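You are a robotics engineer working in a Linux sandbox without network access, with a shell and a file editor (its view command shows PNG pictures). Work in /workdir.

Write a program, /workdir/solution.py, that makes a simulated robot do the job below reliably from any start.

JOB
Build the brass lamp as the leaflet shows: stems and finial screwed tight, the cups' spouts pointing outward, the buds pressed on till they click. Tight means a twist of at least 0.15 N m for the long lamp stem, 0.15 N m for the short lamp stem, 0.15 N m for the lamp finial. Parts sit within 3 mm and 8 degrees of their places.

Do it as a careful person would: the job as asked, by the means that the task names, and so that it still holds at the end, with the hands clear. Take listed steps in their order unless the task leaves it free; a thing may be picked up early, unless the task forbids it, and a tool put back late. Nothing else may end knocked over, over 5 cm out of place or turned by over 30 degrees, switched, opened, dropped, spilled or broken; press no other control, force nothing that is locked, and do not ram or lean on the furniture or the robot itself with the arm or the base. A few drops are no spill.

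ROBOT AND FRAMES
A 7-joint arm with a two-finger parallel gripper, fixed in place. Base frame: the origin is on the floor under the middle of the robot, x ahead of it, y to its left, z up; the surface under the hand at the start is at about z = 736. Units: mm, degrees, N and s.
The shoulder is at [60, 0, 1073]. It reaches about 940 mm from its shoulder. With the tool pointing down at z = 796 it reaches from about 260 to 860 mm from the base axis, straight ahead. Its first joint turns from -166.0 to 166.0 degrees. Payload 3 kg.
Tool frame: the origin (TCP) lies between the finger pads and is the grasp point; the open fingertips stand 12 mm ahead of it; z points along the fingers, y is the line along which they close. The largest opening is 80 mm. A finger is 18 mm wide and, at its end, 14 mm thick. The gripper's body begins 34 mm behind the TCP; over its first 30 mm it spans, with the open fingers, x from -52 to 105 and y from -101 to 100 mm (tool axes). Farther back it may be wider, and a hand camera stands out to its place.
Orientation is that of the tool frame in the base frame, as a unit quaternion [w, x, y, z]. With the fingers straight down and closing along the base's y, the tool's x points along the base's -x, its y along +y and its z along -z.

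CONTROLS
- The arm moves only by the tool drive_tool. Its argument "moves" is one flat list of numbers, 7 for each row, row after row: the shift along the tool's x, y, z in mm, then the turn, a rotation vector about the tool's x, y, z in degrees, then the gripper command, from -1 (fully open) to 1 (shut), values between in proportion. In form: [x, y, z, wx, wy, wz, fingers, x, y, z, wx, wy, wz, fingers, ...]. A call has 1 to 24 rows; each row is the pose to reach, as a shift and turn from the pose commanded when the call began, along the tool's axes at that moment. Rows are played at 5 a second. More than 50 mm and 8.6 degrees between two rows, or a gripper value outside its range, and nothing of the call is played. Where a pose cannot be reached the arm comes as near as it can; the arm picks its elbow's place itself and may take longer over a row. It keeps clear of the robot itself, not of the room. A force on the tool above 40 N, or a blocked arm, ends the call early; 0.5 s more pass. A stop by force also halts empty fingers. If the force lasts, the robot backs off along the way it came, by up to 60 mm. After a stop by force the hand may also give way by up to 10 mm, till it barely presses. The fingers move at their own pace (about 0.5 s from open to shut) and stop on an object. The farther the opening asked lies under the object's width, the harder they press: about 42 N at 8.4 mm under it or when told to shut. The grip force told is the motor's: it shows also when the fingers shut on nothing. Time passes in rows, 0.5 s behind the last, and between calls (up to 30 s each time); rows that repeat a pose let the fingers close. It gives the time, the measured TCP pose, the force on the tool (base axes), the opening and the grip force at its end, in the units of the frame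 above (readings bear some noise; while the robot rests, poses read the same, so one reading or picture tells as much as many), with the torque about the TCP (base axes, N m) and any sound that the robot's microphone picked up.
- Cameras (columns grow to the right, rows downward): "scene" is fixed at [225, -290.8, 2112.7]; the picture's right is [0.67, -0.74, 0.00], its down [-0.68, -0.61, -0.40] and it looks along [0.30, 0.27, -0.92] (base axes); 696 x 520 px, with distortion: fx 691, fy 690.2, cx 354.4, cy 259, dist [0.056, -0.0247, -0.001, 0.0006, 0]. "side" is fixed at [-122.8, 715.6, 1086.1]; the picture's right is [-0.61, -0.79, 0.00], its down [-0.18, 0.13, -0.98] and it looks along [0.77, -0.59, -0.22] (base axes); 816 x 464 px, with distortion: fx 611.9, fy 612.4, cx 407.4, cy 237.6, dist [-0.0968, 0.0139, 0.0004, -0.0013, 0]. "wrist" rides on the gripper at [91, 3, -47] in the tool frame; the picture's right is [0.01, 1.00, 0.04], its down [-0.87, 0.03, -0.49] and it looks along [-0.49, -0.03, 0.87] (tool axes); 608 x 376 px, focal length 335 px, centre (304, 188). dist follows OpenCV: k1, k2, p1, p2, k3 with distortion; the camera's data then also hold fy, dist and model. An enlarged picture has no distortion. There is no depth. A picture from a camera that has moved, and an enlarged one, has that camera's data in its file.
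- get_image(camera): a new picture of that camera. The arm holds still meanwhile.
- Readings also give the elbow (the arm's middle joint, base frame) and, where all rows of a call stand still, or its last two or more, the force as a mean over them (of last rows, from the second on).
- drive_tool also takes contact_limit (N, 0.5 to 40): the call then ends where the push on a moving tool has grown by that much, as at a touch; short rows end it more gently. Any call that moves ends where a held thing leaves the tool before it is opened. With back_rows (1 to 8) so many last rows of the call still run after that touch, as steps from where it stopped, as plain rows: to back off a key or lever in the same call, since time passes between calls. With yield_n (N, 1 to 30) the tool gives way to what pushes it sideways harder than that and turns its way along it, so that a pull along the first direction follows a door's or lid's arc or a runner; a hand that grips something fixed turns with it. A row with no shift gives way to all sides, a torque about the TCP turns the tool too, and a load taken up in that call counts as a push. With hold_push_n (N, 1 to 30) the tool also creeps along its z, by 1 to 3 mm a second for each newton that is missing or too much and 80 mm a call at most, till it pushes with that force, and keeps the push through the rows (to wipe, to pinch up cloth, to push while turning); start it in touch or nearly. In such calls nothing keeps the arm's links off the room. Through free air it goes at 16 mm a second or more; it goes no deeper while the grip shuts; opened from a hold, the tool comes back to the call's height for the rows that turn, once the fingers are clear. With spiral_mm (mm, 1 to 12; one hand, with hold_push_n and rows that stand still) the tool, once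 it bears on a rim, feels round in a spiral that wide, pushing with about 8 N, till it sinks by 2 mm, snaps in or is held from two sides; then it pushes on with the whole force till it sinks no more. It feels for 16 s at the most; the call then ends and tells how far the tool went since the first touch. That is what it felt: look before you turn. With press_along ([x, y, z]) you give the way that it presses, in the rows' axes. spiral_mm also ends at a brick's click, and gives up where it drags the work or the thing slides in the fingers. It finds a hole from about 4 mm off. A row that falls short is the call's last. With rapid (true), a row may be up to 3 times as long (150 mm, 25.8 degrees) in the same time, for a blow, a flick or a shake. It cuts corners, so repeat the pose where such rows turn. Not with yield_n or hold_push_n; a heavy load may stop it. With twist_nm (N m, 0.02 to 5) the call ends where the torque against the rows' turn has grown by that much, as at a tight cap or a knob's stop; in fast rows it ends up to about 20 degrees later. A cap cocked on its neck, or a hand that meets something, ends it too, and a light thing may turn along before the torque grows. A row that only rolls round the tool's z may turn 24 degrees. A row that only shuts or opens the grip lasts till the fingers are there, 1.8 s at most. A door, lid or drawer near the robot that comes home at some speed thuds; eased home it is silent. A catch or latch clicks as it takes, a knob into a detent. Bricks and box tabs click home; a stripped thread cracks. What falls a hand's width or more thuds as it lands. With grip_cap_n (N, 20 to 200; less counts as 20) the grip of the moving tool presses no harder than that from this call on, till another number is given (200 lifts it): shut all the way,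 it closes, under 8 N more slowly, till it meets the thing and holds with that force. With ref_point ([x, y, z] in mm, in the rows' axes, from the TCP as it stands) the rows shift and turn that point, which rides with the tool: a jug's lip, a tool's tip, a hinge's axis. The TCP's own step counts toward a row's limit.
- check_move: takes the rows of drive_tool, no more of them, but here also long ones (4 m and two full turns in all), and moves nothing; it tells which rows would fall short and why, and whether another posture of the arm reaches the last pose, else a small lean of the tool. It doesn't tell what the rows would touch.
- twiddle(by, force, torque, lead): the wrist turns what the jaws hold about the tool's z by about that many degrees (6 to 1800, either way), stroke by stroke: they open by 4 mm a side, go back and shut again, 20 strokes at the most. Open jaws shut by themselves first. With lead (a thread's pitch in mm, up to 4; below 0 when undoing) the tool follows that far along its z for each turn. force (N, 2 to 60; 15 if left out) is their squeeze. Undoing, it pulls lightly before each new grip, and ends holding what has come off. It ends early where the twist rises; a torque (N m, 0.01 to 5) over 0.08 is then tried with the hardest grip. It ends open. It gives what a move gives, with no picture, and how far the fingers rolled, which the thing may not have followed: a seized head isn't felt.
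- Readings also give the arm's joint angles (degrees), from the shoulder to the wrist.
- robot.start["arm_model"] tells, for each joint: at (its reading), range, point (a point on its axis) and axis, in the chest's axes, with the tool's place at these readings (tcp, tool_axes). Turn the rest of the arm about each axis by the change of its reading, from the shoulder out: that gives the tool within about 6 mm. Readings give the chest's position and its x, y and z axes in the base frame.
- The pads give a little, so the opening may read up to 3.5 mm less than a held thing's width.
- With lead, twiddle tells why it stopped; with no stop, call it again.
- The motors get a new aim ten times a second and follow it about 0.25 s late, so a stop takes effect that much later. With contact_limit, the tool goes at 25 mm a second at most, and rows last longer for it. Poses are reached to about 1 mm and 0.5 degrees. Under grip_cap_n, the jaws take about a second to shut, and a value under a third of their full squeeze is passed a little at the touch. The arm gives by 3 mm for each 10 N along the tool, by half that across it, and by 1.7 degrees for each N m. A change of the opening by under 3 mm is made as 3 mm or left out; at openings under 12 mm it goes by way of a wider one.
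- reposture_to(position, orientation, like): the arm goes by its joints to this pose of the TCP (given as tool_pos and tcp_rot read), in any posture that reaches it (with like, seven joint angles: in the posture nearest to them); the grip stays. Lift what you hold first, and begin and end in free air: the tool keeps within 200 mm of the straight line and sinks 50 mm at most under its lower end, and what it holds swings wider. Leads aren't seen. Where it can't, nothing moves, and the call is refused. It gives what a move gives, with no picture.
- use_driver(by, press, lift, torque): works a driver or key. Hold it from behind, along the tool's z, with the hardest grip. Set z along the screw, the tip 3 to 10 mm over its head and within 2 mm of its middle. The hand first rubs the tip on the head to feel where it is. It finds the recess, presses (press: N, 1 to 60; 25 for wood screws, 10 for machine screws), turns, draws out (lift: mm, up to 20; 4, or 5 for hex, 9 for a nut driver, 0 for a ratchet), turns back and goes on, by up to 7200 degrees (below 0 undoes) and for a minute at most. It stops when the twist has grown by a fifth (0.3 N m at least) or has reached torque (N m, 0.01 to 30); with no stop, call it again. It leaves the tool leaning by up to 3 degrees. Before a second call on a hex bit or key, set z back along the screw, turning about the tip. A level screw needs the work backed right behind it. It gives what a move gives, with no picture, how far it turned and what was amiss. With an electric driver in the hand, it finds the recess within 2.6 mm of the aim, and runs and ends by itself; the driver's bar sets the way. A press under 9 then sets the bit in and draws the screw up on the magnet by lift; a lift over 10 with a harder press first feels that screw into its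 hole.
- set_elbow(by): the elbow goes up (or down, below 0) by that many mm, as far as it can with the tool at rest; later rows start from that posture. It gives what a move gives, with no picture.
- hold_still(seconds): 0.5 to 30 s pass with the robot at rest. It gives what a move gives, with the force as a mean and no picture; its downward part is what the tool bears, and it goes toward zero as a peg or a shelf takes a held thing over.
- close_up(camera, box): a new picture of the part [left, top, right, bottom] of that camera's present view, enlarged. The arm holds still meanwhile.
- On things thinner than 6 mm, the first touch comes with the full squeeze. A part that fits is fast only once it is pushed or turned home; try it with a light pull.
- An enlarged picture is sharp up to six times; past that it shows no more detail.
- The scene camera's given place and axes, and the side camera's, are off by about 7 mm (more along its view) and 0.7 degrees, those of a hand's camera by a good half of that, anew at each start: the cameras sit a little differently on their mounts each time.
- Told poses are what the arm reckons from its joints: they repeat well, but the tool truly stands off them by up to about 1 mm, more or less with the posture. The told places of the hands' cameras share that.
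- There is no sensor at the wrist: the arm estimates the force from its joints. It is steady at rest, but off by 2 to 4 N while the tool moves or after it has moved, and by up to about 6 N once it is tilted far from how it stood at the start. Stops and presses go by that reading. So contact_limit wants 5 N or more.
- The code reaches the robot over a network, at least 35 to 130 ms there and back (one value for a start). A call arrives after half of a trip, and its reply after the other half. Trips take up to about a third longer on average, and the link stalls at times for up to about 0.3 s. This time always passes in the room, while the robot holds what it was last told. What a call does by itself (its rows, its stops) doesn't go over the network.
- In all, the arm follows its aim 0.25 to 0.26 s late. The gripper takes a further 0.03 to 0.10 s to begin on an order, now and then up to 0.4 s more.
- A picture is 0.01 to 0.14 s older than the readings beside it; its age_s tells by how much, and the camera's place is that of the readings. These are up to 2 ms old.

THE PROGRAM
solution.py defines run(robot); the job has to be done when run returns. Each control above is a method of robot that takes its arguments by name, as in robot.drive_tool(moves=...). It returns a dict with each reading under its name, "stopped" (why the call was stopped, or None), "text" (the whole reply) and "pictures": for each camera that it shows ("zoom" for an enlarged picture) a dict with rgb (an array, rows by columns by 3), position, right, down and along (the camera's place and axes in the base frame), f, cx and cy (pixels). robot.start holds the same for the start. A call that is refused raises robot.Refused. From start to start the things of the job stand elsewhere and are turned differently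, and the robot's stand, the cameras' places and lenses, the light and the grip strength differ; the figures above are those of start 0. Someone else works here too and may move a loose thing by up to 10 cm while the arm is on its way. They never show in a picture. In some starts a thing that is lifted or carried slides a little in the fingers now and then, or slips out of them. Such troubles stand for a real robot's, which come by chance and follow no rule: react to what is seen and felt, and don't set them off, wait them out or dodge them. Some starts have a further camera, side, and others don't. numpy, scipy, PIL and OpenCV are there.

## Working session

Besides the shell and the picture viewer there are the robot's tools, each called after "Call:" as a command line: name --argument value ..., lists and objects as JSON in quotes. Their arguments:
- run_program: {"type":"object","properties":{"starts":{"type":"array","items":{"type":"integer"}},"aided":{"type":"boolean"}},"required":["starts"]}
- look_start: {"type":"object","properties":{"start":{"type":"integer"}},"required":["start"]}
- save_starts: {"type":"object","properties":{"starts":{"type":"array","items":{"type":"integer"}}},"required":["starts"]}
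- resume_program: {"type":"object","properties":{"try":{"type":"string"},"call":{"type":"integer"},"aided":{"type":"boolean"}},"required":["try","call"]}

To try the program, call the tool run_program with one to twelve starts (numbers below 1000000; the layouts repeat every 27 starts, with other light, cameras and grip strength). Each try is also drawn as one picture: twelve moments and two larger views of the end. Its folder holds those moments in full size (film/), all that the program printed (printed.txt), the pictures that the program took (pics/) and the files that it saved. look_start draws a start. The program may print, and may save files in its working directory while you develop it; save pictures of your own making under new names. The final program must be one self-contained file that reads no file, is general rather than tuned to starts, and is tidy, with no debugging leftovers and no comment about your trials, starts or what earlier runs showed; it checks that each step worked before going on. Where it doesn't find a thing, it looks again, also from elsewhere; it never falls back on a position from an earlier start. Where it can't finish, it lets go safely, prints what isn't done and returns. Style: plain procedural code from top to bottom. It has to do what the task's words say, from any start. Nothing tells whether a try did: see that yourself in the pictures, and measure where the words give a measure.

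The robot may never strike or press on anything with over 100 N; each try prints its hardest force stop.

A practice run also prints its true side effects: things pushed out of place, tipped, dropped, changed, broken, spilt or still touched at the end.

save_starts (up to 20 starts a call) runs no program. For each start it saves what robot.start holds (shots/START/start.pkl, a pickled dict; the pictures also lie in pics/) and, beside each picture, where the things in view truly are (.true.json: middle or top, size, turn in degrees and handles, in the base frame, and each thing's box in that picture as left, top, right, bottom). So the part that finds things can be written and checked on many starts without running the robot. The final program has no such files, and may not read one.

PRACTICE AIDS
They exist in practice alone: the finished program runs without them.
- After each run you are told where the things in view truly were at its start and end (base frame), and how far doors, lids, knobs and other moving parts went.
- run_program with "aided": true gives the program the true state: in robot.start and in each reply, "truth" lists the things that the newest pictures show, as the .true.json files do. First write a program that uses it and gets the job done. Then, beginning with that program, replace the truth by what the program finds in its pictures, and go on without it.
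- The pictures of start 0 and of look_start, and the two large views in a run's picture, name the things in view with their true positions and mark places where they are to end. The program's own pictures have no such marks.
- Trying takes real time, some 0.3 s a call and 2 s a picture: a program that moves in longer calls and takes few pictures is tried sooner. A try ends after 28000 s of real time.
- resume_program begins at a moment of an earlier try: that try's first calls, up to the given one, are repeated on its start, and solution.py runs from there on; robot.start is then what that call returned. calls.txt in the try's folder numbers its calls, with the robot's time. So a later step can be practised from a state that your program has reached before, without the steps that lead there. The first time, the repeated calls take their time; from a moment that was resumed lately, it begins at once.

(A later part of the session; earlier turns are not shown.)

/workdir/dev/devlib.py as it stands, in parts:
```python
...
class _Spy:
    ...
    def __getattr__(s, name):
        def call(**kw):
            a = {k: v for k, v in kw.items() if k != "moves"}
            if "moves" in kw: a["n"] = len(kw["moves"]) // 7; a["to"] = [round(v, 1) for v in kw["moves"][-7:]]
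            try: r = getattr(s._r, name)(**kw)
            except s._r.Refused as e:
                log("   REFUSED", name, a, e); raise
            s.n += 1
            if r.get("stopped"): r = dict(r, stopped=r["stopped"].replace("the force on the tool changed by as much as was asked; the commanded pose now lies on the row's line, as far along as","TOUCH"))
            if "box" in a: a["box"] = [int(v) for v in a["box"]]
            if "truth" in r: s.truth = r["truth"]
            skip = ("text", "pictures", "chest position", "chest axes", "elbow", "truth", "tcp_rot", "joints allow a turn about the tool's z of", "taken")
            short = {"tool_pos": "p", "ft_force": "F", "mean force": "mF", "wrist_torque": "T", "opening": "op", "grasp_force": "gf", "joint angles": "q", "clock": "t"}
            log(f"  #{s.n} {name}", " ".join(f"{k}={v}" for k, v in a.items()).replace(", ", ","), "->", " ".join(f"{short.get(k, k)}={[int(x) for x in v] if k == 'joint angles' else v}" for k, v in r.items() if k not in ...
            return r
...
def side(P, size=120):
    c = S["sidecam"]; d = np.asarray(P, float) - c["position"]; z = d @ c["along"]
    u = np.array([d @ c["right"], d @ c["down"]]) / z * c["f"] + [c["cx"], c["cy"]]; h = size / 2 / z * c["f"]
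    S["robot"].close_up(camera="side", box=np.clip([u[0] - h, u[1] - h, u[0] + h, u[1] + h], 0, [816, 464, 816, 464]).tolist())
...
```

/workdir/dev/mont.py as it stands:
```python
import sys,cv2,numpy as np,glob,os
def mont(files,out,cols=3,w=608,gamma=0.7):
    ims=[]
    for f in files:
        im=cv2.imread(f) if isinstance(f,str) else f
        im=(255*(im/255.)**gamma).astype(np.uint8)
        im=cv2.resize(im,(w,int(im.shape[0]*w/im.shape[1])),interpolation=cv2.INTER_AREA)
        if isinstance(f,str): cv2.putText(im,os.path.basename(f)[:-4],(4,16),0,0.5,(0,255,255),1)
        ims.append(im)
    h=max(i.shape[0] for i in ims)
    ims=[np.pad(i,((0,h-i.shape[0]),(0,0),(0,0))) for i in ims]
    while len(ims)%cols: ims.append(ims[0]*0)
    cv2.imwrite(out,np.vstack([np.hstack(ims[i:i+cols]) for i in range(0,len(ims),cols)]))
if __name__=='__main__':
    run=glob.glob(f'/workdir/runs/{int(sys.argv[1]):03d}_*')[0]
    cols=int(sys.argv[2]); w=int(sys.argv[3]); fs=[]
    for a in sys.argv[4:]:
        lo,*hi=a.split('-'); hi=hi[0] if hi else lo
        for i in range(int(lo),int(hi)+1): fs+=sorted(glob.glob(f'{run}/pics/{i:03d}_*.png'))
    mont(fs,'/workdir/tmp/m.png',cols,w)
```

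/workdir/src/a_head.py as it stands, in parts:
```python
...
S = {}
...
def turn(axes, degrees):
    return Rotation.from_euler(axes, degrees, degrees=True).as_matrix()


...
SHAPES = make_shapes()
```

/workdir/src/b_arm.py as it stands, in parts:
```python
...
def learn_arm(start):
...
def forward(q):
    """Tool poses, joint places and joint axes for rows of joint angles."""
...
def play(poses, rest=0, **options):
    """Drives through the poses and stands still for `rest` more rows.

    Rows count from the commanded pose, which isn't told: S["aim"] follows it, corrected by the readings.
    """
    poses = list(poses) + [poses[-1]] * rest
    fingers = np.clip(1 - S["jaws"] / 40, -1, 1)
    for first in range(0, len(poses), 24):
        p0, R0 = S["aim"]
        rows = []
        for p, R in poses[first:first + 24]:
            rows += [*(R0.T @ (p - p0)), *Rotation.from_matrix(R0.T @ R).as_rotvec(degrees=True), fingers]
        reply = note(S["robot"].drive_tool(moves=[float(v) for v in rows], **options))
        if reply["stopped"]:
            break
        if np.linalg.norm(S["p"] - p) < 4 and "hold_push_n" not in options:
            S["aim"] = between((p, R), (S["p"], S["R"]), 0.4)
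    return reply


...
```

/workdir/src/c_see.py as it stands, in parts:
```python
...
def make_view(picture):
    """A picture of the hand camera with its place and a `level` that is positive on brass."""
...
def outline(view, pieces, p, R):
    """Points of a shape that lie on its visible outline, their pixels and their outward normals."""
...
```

```bash
cd /workdir && grep -v "camera=" runs/012_start0/log.txt | sed -e 's/ T=[^ ]*//' -e 's/drive_tool //' -e 's/, {})//g' -e 's/stops so far=3,the hardest at 49 N//' | awk '!/^  #/ || /stopped|twiddle|reach|hold_push|sound/ || /to=.0.0,0.0,0.0,0.0,0.0,0.0,1.0/' | cut -c1-330 | head -50;  python3 - <<'E'
import glob,sys
sys.path.insert(0,'dev')
from mont import mont
f=sorted(glob.glob('runs/012_start0/pics/*.png'))
f=[x for x in f if 'side' not in x]
mont(f[:18]+f[-2:],'tmp/m.png',5,330)
E
```

```text
branch [  0.79   0.59 113.98] -164.0354367092528 -39.0
cup [ 497.31 -117.53  738.09] [-0.  0.  1.] 111.65428794892087 0.6804733727810651
  #254 n=2 to=[0.0,0.0,0.0,0.0,0.0,0.0,1.0] -> t=505.7 p=[497.4,-117.6,753.3] F=[0.0,0.1,1.8] mF=[-0.53,-0.18,2.13] op=37.0 gf=41.9 q=[-10,25,-3,143,8,11,46] 
held [ 0.08 -0.09 15.21]
  #268 contact_limit=7 n=11 to=[0.4,0.1,25.1,0.1,0.1,-0.1,1.0] -> stopped=stopped in row 4: TOUCH the tool got t=518.6 p=[577.5,81.6,898.1] F=[-0.7,-0.6,1.1] op=37.0 gf=41.8 q=[8,11,0,132,0,35,-6] 
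cup touch at 20.12925008555169
  #269 hold_push_n=8 spiral_mm=3 n=5 to=[0.0,0.0,0.0,0.0,0.0,0.0,1.0] -> stopped=stopped in row 5: it sank and bears again,or is held from two sides; the commanded pose is now the measured one t=523.3 p=[576.1,79.2,879.1] F=[-4.4,-2.0,1.1] mF=[-2.31,-1.7,6.68] op=37.0 gf=42.2 q=[8,13,0,133,0,33,-6] the tool went since the first 
cup spiral [-0.37 -2.79  1.13]
[([572.0, 79.0, 869.0], -164.0, 0, [862.0, 876.0], ([467.0, -192.0, 743.0], -87.0, 0, [736.0, 750.0], ([538.0, -302.0, 743.0], 34.0, 0, [736.0, 750.0], ([647.0, -67.0, 751.0], -82.0, 0, [744.0, 758.0], ([652.0, -237.0, 751.0], -28.0, 0, [744.0, 758.0]]
CHECKPOINT 273
bud [ 717.03 -112.52  745.48] [-0.  0.  1.] 7.092788772394791 0.5681818181818182
  #285 n=2 to=[0.0,0.0,0.0,0.0,0.0,0.0,1.0] -> t=537.2 p=[718.0,-113.2,763.7] F=[-2.6,-1.7,1.2] mF=[-2.57,-1.63,1.18] op=13.5 gf=41.5 q=[-5,46,-5,97,5,36,-3] 
held [ 1.12  0.58 18.21]
  #299 contact_limit=7 n=6 to=[-0.0,-0.1,14.1,-0.1,0.0,0.0,1.0] -> stopped=stopped in row 6: TOUCH the tool got t=549.8 p=[577.2,80.7,893.8] F=[-1.0,-3.9,3.4] op=13.5 gf=42.4 q=[6,11,2,132,-1,35,-6] 
bud touch at 2.329250085551621
CHECKPOINT 300
  #301 hold_push_n=10 n=7 to=[0.0,0.0,0.0,0.0,0.0,0.0,1.0] -> t=552.0 p=[577.2,81.0,893.4] F=[-0.8,-2.8,10.6] mF=[-1.01,-3.16,9.2] op=13.5 gf=41.9 q=[6,11,2,132,-1,35,-6] 
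bud 138.7292500855516 [([672.0, -14.0, 743.0], -14.0, 90, [736.0, 751.0], ([576.0, 82.0, 884.0], 121.0, 0, [874.0, 895.0], ([862.0, -280.0, 751.0], -111.0, 90, [742.0, 760.0], ([735.0, -298.0, 751.0], -46.0, 90, [742.0, 760.0]]
  #304 hold_push_n=15 n=7 to=[0.0,0.0,0.0,0.0,0.0,0.0,1.0] -> t=554.2 p=[577.2,80.6,892.3] F=[-1.8,-2.1,14.5] mF=[-1.39,-2.45,13.48] op=13.5 gf=42.1 q=[6,11,2,132,-1,34,-6] heard=snap 
bud 137.62925008555158 [([672.0, -14.0, 743.0], -14.0, 90, [736.0, 751.0], ([576.0, 81.0, 883.0], 121.0, 0, [873.0, 894.0], ([862.0, -280.0, 751.0], -111.0, 90, [742.0, 760.0], ([735.0, -298.0, 751.0], -46.0, 90, [742.0, 760.0]]
  #307 hold_push_n=20 n=7 to=[0.0,0.0,0.0,0.0,0.0,0.0,1.0] -> t=556.4 p=[577.2,80.7,892.3] F=[-4.4,-2.7,21.2] mF=[-3.77,-2.53,19.73] op=13.5 gf=42.2 q=[6,11,2,132,-1,34,-6] 
bud 137.62925008555158 [([672.0, -14.0, 743.0], -14.0, 90, [736.0, 751.0], ([576.0, 81.0, 883.0], 121.0, 0, [873.0, 894.0], ([862.0, -280.0, 751.0], -111.0, 90, [742.0, 760.0], ([735.0, -298.0, 751.0], -46.0, 90, [742.0, 760.0]]
  #310 hold_push_n=25 n=7 to=[0.0,0.0,0.0,0.0,0.0,0.0,1.0] -> t=558.6 p=[577.3,80.7,891.9] F=[-4.6,-2.2,24.6] mF=[-4.76,-2.32,24.21] op=13.5 gf=42.3 q=[6,12,2,132,0,35,-6] 
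bud 137.2292500855516 [([672.0, -14.0, 743.0], -14.0, 90, [736.0, 751.0], ([577.0, 82.0, 883.0], 121.0, 0, [873.0, 894.0], ([862.0, -280.0, 751.0], -111.0, 90, [742.0, 760.0], ([735.0, -298.0, 751.0], -46.0, 90, [742.0, 760.0]]
  #313 hold_push_n=30 n=7 to=[0.0,0.0,0.0,0.0,0.0,0.0,1.0] -> t=560.8 p=[577.9,80.9,888.7] F=[-7.2,-4.7,29.6] mF=[-5.95,-4.43,27.63] op=13.5 gf=41.7 q=[6,12,2,132,0,34,-6] 
bud 134.02925008555167 [([672.0, -14.0, 743.0], -14.0, 90, [736.0, 751.0], ([577.0, 82.0, 883.0], 121.0, 0, [873.0, 894.0], ([862.0, -280.0, 751.0], -111.0, 90, [742.0, 760.0], ([735.0, -298.0, 751.0], -46.0, 90, [742.0, 760.0]]
[([672.0, -14.0, 743.0], -14.0, 90, [736.0, 751.0], ([577.0, 82.0, 883.0], 121.0, 0, [873.0, 894.0], ([862.0, -280.0, 751.0], -111.0, 90, [742.0, 760.0], ([735.0, -298.0, 751.0], -46.0, 90, [742.0, 760.0]] [([645.0, 102.0, 769.0], 161.0, 0, [736.0, 802.0]]
CHECKPOINT 319
```

View /workdir/tmp/m.png

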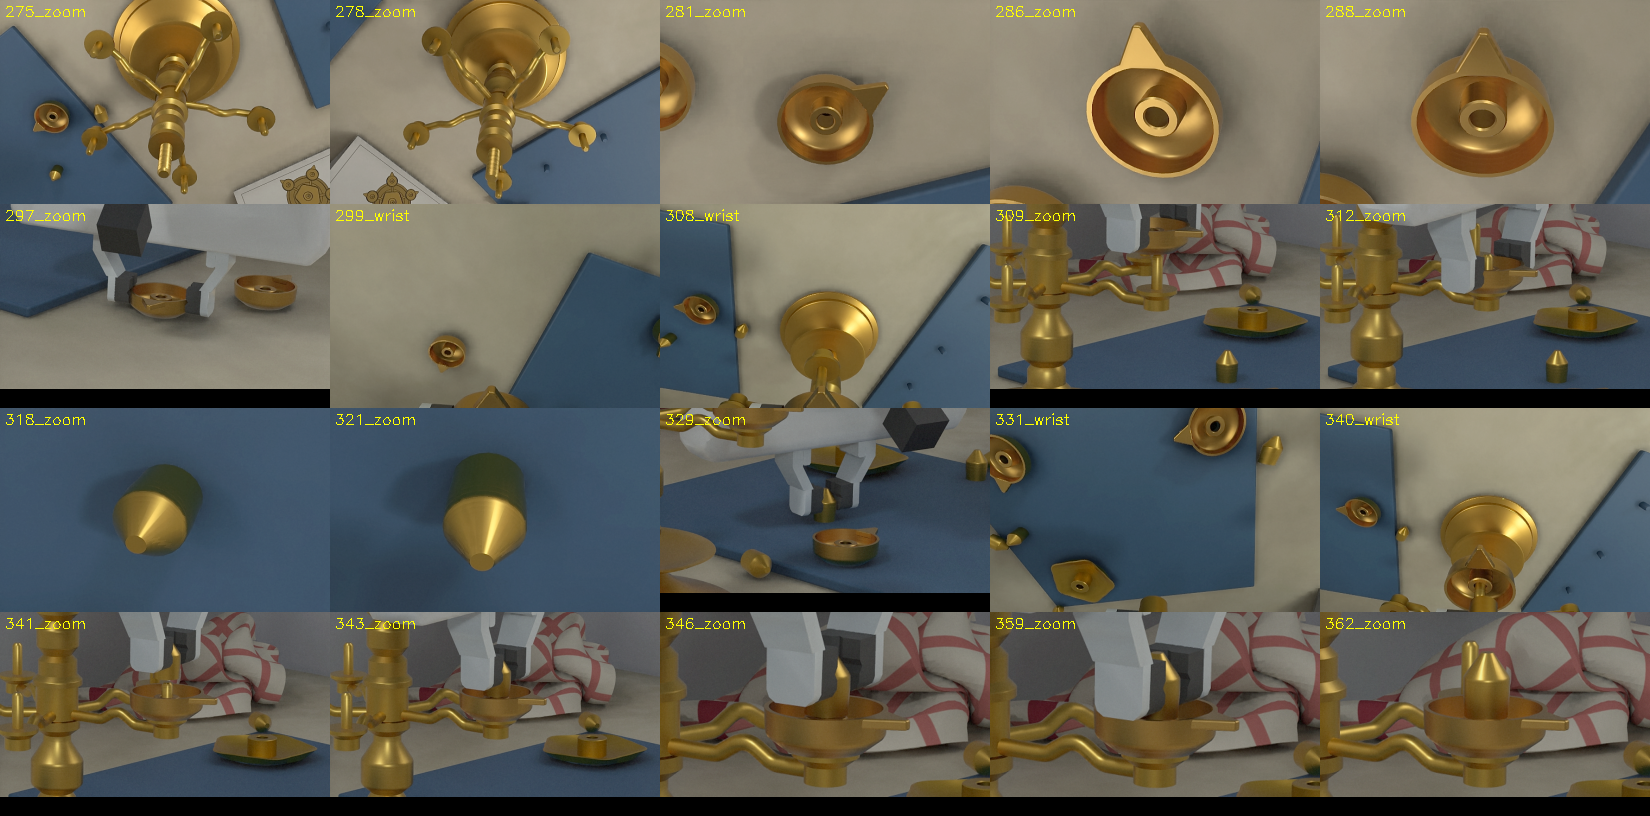

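```bash
cd /workdir
cat runs/012_start0/pics/299_wrist.json; grep -E "#(25[5-6]|26[3-7]|28[0-8]|29[4-8]) " runs/012_start0/log.txt | cut -c1-150
cat > dev/off.py <<'E'
"""offline helpers: from off import *"""
import glob,json,pickle,sys,time
exec(''.join(open(f).read() for f in sorted(glob.glob('/workdir/src/*.py'))))
from mont import mont
np.set_printoptions(precision=2,suppress=True,linewidth=200)
def load_state(f): S.update(pickle.load(open(f,'rb')))
def load_view(run,n,opening=80):
    f=glob.glob(f'/workdir/runs/{run:03d}_*/pics/{n:03d}_*.png')[0]; j=json.load(open(f[:-3]+'json'))
    j['rgb']=cv2.imread(f)[...,::-1]
    A=Rotation.from_matrix(np.column_stack([j['right'],j['down'],j['along']])).as_matrix()
    S['R']=A@S['mount'][1].T; S['p']=np.array(j['position'])-S['R']@S['mount'][0]; S['opening']=opening
    return make_view(j)
def draw(v,items,k=2,crop=None,level=True):
    im=cv2.resize(v['rgb'][...,::-1].copy(),None,fx=k,fy=k,interpolation=cv2.INTER_CUBIC)
    if level:
        m=(cv2.resize(v['level'],None,fx=k,fy=k)>0).astype(np.uint8); cv2.drawContours(im,cv2.findContours(m,1,1)[0],-1,(255,255,0),1)
    for pieces,p,R in items:
        for u in outline(v,SHAPES[pieces] if isinstance(pieces,str) else pieces,p,R)[1]:
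            cv2.circle(im,tuple(np.round((u+0.5)*k-0.5).astype(int)),1,(0,0,255),-1)
    return im if crop is None else im[crop[1]*k:crop[3]*k,crop[0]*k:crop[2]*k]
E
cd dev && python3 - <<'E'
from off import *
load_state('../runs/012_start0/state_273.pkl'); ims=[]; F=S['F']
v=load_view(12,299,37); flip=turn('x',180)
ims.append(draw(v,[('cup',S['p']+15.2*S['R'][:,2],S['R']@flip)],5,(200,270,380,376)))
v=load_view(12,331,13.5)
ims.append(draw(v,[('bud',S['p']+S['R']@[1.12,0,18.2],S['R']@flip)],5,(200,270,380,376)))
v=load_view(12,288,56); ims.append(draw(v,[('cup',np.array([497.31,-117.53,738.09]),turn('z',111.65))]))
v=load_view(12,321,30); ims.append(draw(v,[('bud',np.array([717.03,-112.52,745.48]),np.eye(3))]))
v=load_view(12,275,30); ims.append(draw(v,[('branch',F+[0.79,0.59,113.98],turn('z',-164.03))]))
v=load_view(11,213,30); ims.append(draw(v,[('branch',np.array([625.89,416.31,745.66]),turn('z',-0.14))]))
mont(ims,'../tmp/m.png',2,800)
E
```

```text
{"position": [464.9, -32.4, 899.3], "right": [0.9226, 0.3841, -0.0373], "down": [0.3515, -0.7968, 0.4915], "along": [0.159, -0.4666, -0.8701], "f": 335.1, "cx": 304.0, "cy": 188.0, "age_s": 0.04}  #255 close_up camera=side box=[538,262,608,332] -> 
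  #256 drive_tool n=3 to=[0.1,0.0,-100.0,0.0,0.0,0.0,1.0] -> t=507.0 p=[496.6,-117.7,853.0] F=[-2.8,-1.2,0.0] T=[0.27,-0.23,0.03] op=37.0 gf=41.3 q=[-
  #263 drive_tool n=1 to=[0.0,0.3,-0.1,0.1,0.1,0.1,1.0] -> t=515.3 p=[576.0,82.4,901.9] F=[-3.0,-1.4,2.7] T=[0.42,-0.28,-0.04] op=37.0 gf=41.5 q=[8,10
  #264 drive_tool n=1 to=[-0.1,-0.2,0.3,0.0,-0.1,0.1,1.0] -> t=516.1 p=[576.2,82.2,901.9] F=[-3.0,-1.4,2.7] T=[0.42,-0.28,-0.05] op=37.0 gf=41.9 q=[8,
  #265 drive_tool n=1 to=[-0.1,-0.1,0.3,0.0,-0.1,0.1,1.0] -> t=516.9 p=[577.4,81.9,900.8] F=[-2.0,-2.0,2.4] T=[0.45,-0.18,-0.09] op=37.0 gf=42.1 q=[8,
  #266 get_image camera=wrist -> 
  #267 close_up camera=side box=[425,211,488,274] -> 
  #280 drive_tool n=3 to=[0.1,-0.0,25.3,-0.0,0.0,-0.0,0.2] -> t=532.8 p=[716.9,-112.3,762.7] F=[-0.1,-1.6,2.5] T=[0.48,-0.05,0.13] op=30.0 gf=0.0 q=[-
  #281 drive_tool n=1 to=[-0.1,-0.1,-0.1,-0.1,0.1,-0.0,0.2] -> t=533.6 p=[716.9,-112.3,762.6] F=[-0.1,-1.6,2.3] T=[0.48,-0.05,0.13] op=30.0 gf=0.1 q=[
  #282 drive_tool n=1 to=[-0.1,-0.1,-0.2,-0.1,0.1,-0.0,0.2] -> t=534.4 p=[716.8,-112.2,762.5] F=[-2.0,-0.8,3.7] T=[0.39,-0.33,0.06] op=30.0 gf=0.0 q=[
  #283 drive_tool n=1 to=[-0.1,-0.1,-0.2,0.0,-0.1,-0.0,0.2] -> t=535.2 p=[716.9,-112.3,762.6] F=[-2.0,-0.8,3.7] T=[0.41,-0.31,0.06] op=30.0 gf=0.1 q=[
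  #284 drive_tool n=1 to=[-0.1,-0.1,-0.2,0.0,-0.1,-0.0,0.2] -> t=536.0 p=[718.0,-113.2,763.8] F=[-2.6,-1.7,1.2] T=[0.52,-0.35,0.13] op=30.0 gf=0.0 q=[
  #285 drive_tool n=2 to=[0.0,0.0,0.0,0.0,0.0,0.0,1.0] -> t=537.2 p=[718.0,-113.2,763.7] F=[-2.6,-1.7,1.2] mF=[-2.57,-1.63,1.18] T=[0.51,-0.34,0.13] o
  #286 close_up camera=side box=[451,235,511,295] -> 
  #287 drive_tool n=3 to=[0.5,0.1,-99.5,0.0,0.0,0.0,1.0] -> t=538.6 p=[716.9,-112.1,863.4] F=[-2.0,-2.0,0.8] T=[0.5,-0.27,-0.12] op=13.5 gf=42.1 q=[-4
  #288 get_image camera=wrist -> 
  #294 drive_tool n=1 to=[-0.0,-0.1,-0.1,0.1,-0.0,0.0,1.0] -> t=546.0 p=[576.3,82.2,903.4] F=[-2.9,-1.5,1.7] T=[0.45,-0.29,0.02] op=13.5 gf=41.5 q=[6,
  #295 drive_tool n=1 to=[-0.0,-0.1,-0.1,-0.1,0.0,0.0,1.0] -> t=546.8 p=[576.3,82.2,903.3] F=[-2.9,-1.6,1.7] T=[0.46,-0.29,0.01] op=13.5 gf=41.6 q=[6,
  #296 drive_tool n=1 to=[-0.0,-0.1,-0.1,-0.1,0.0,0.0,1.0] -> t=547.6 p=[576.3,82.2,903.3] F=[-2.9,-1.5,1.8] T=[0.46,-0.3,0.03] op=13.5 gf=42.3 q=[6,1
  #297 get_image camera=wrist -> 
  #298 close_up camera=side box=[425,204,488,268] -> 
```

View /workdir/tmp/m.png

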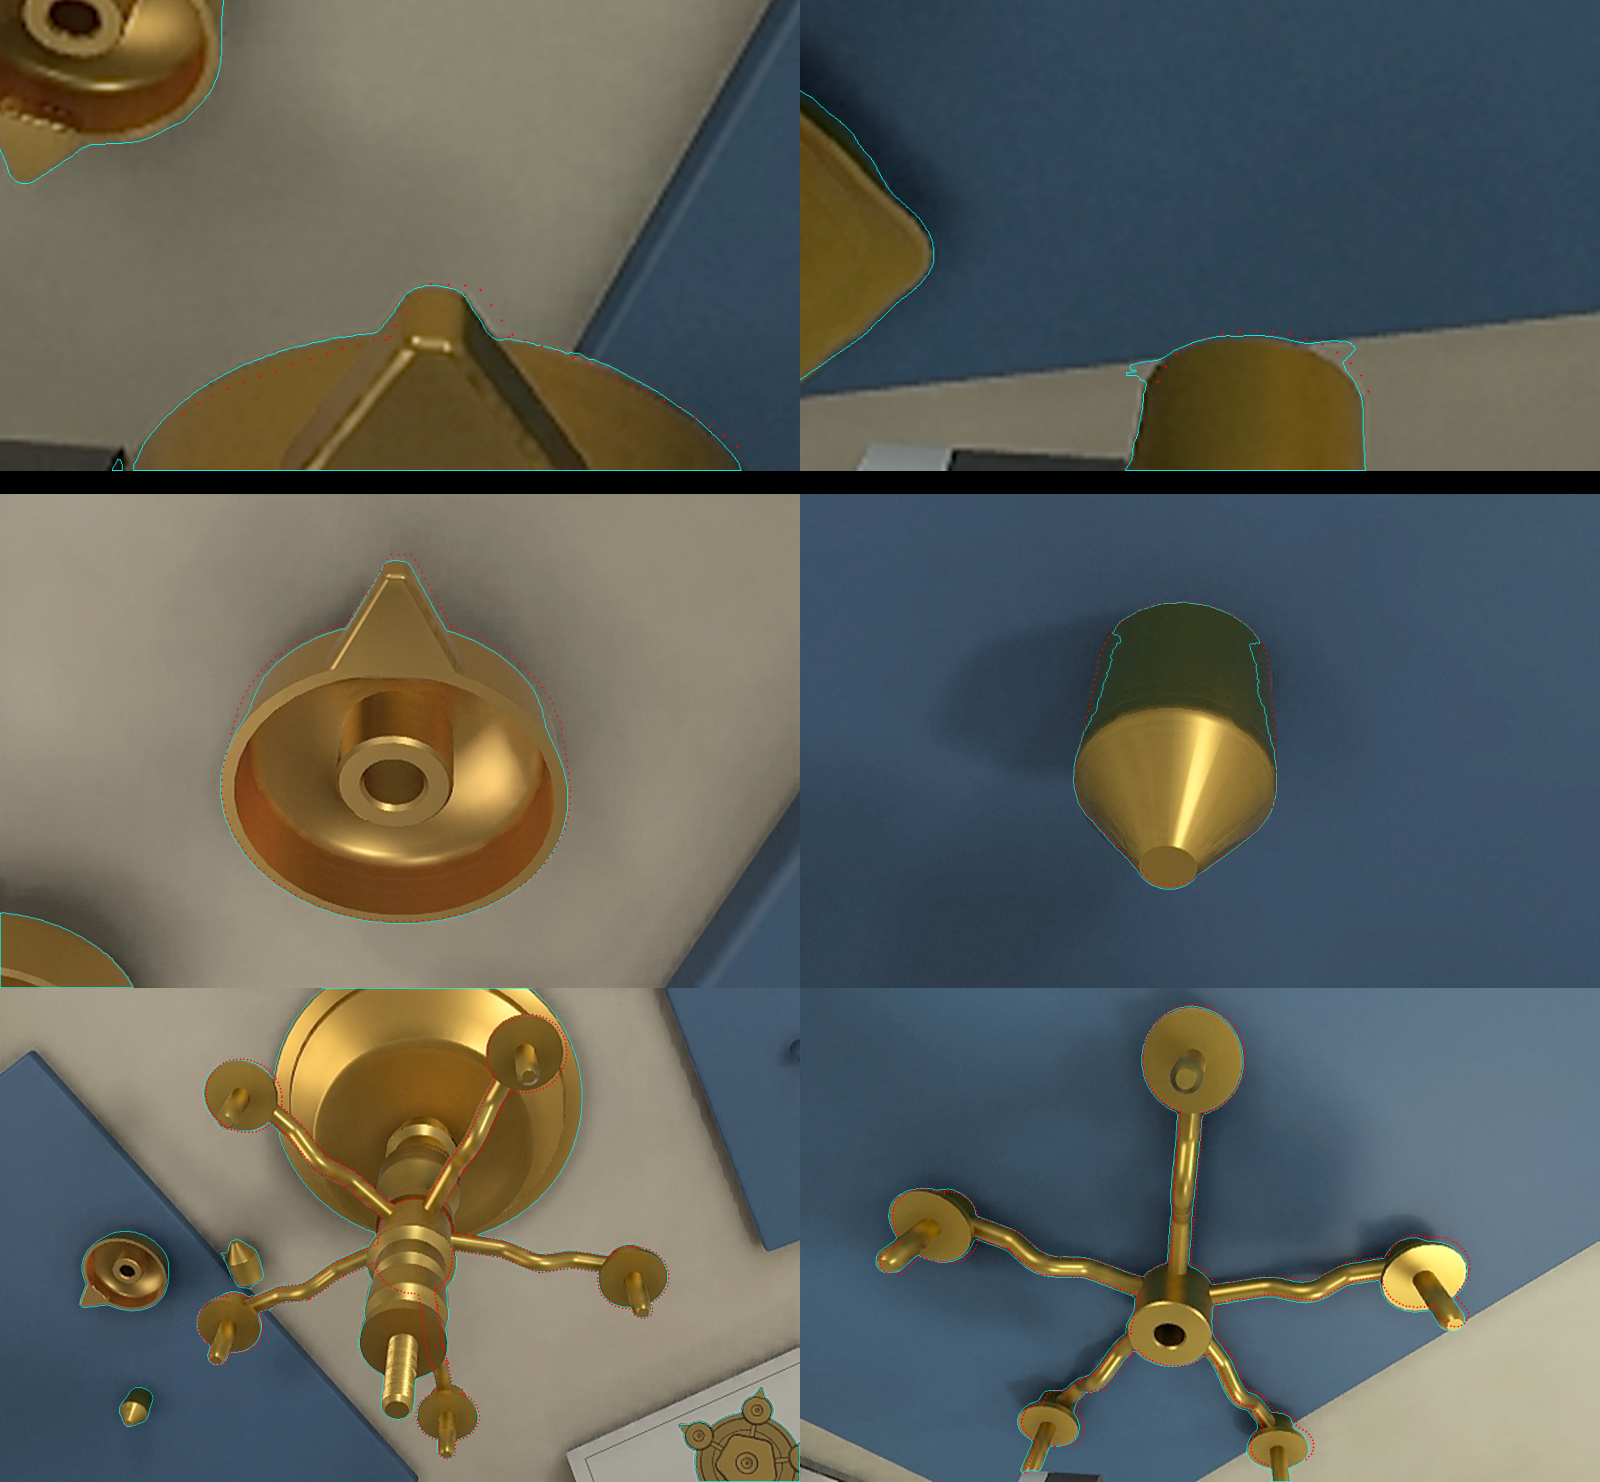

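```bash
cd /workdir
cd dev && python3 - <<'E'
from off import *
st=pickle.load(open('../shots/0/start.pkl','rb')); learn_arm(st)
p,R,pl,ax=forward(np.array([[0,30,0,100,0,45,0.]])); print(p,pl[0],ax[0],S['arm']['range'].T,sep='\n')
ims=[]
for n in (2,4,7,9,13,15,18,21,23,24,25,26):
    st=pickle.load(open(f'../shots/{n}/start.pkl','rb')); c=st['pictures']['scene']
    g=np.stack(np.meshgrid(np.arange(1100,-700,-4.5),np.arange(1300,-300,-4.5)),-1)[...,::-1]
    P=np.dstack([g,np.full(g.shape[:2],740.)]); A=np.column_stack([c['right'],c['down'],c['along']]); d=(P-c['position'])@A
    u=(d[...,:2]/d[...,2:]*c['f']+[c['cx'],c['cy']]).astype(np.float32)
    im=cv2.remap(np.array(c['rgb'])[...,::-1].copy(),u[...,0],u[...,1],1)
    for r in (400,800): cv2.circle(im,(int(1100/4.5),int(1240/4.5)),int(r/4.5),(0,255,0),1)
    cv2.putText(im,str(n),(4,16),0,0.6,(0,255,255),1); ims.append(im); print(n,st['tool_pos'],end='; ')
print(c.keys())
mont(ims,'../tmp/m.png',4,400)
E
```

```text
[[742.29  -0.01 923.37]]
[[  60.      0.   1073.1 ]
 [  60.      0.   1073.1 ]
 [ 217.98   -0.02 1346.83]
 [ 289.42   -0.02 1305.55]
 [ 636.65   -0.05 1121.87]
 [ 636.65   -0.05 1121.87]
 [ 733.6    -0.04 1022.99]]
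[[ 0.    0.    1.  ]
 [ 0.    1.    0.  ]
 [ 0.5  -0.    0.87]
 [ 0.    1.    0.  ]
 [ 0.77 -0.   -0.64]
 [ 0.    1.    0.  ]
 [ 0.09  0.   -1.  ]]
[[-164.  -99. -164.    6. -164.  -33. -209.]
 [ 164.   99.  164.  174.  164.  179.  119.]]
2 [402.9, -91.2, 1007.0]; 4 [422.3, 238.6, 1034.4]; 7 [464.7, -139.7, 1029.6]; 9 [393.0, -62.8, 1079.2]; 13 [502.4, -128.1, 1024.5]; 15 [547.5, -59.1, 1061.9]; 18 [348.5, -148.7, 1071.0]; 21 [398.8, -142.2, 1077.8]; 23 [400.0, 274.9, 1100.2]; 24 [449.6, -180.6, 987.7]; 25 [484.7, -4.1, 1044.4]; 26 [398.3, -276.9, 1070.4]; dict_keys(['position', 'right', 'down', 'along', 'f', 'cx', 'cy', 'fy', 'dist', 'model', 'age_s', 'rgb'])
```

View /workdir/tmp/m.png

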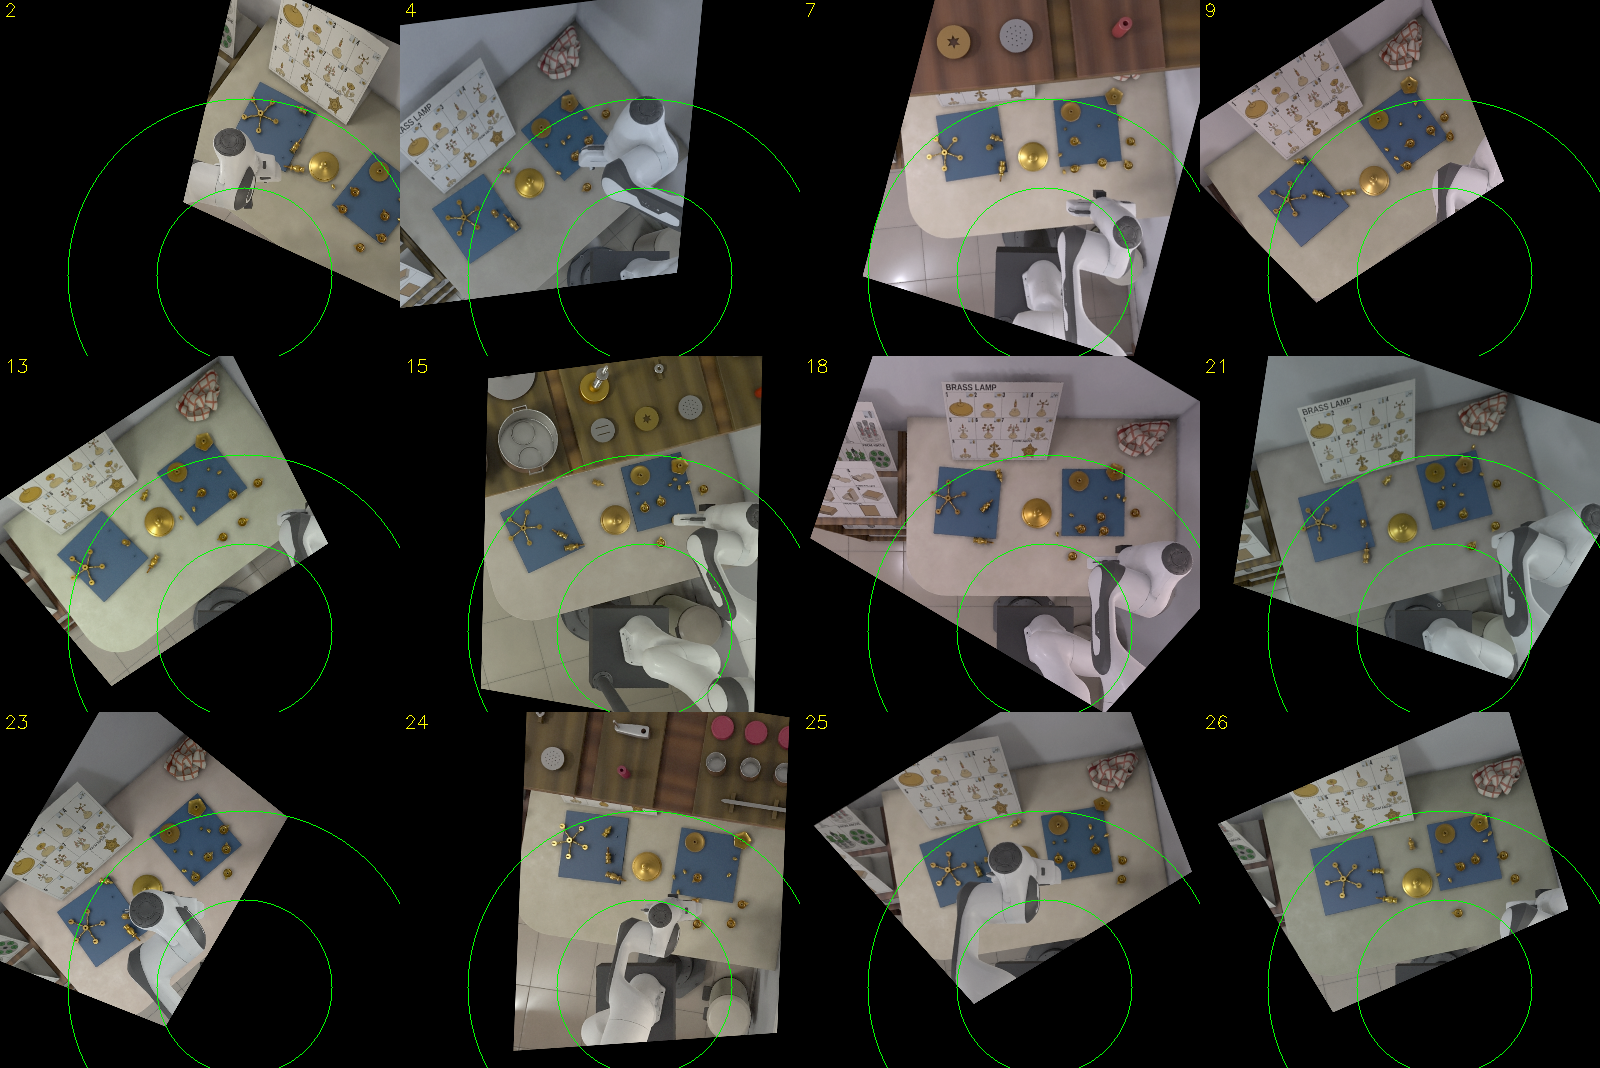

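```bash
cd /workdir
cat dev/e3.py | head -40; python3 - <<'E'
import pickle,json
d=pickle.load(open('/workdir/runs/007_start15/e3.pkl','rb')); print(type(d),len(d)); x=d[0] if isinstance(d,list) else d; print({k:type(v).__name__ for k,v in x.items()})
print(pickle.load(open('/workdir/dev/fixes.pkl','rb')))
E
ls shots/15/pics
```

```text
def run(robot):
    begin(robot); learn_arm(robot.start); t=time.time(); out=[]
    w=robot.start["pictures"]["wrist"]; cp=S["R"].T@(w["position"]-S["p"]); ca=S["R"].T@w["along"]
    T={}
    for th in robot.start["truth"]["things"] if isinstance(robot.start["truth"],dict) and "things" in robot.start["truth"] else robot.start["truth"]:
        T.setdefault(th["name"],[]).append(th)
    def view(th,relyaw,tilt,dist,size,off=(0,0,0)):
        P=np.array(th["centre"],float); az=np.degrees(np.arctan2(P[1],P[0]-60))
        R=down(az+relyaw,tilt); p=P-R@ca*dist-R@cp+R@np.array(off,float)
        if not inverse(p,R)[1][0]: return
        if S["p"][2]<880: go(robot,[*S["p"][:2],880])
        if p[2]<880:
            if swing(robot,np.array([*p[:2],880]),R,0) is None: return
            go(robot,p,R,hold=2)
        elif swing(robot,p,R) is None: return
        Rc=R@Rw; d=Rc.T@(P-p-R@cp); u=d[:2]/d[2]*w["f"]+[304,188]
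        h=size/2/d[2]*w["f"]*np.linalg.norm(d)/d[2]
        box=np.clip([u[0]-h,u[1]-h,u[0]+h,u[1]+h],0,[608,376,608,376])
        pic=robot.close_up(camera="wrist",box=box.tolist())["pictures"]["zoom"]
        out.append((th["name"],th,pic,S["p"],S["R"]))
    Rw=S["R"].T@np.column_stack([w["right"],w["down"],w["along"]])
    F=T["lamp foot"][0]
    for ry,tl,d in [(90,0,200),(180,0,200),(180,0,380),(180,29,220),(270,0,260),(360,0,200),(360,29,300),(270,29,200),(180,-25,240)]:
        view(F,ry,tl,d,160)
    for name,size in [("long lamp stem",105),("short lamp stem",85),("five-armed lamp branch",185),("lamp finial",70),("round drip dish",105),("five-lipped oil bowl",100),("lamp bud",40),("spouted oil cup",65)]:
        for ry,tl,d in [(180,-25,260),(180,0,180),(270,0,180),(350,29,200),(350,0,330)]:
            view(T[name][0],ry,tl,d,size)
    for op in (80,50,24,15,0):
        go(robot,S["p"],opening=op,hold=3); out.append(("fingers",S["r"]["opening"],robot.get_image(camera="wrist")["pictures"]["wrist"],S["p"],S["R"]))
    pickle.dump((out,T),open("e3.pkl","wb")); print("\n"*2500,time.time()-t)
<class 'tuple'> 2
000_scene.json
000_scene.png
000_scene.true.json
000_side.json
000_side.png
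000_side.true.json
000_wrist.json
000_wrist.png
000_wrist.true.jsonTraceback (most recent call last):
  File "<stdin>", line 2, in <module>
AttributeError: 'tuple' object has no attribute 'items'
```

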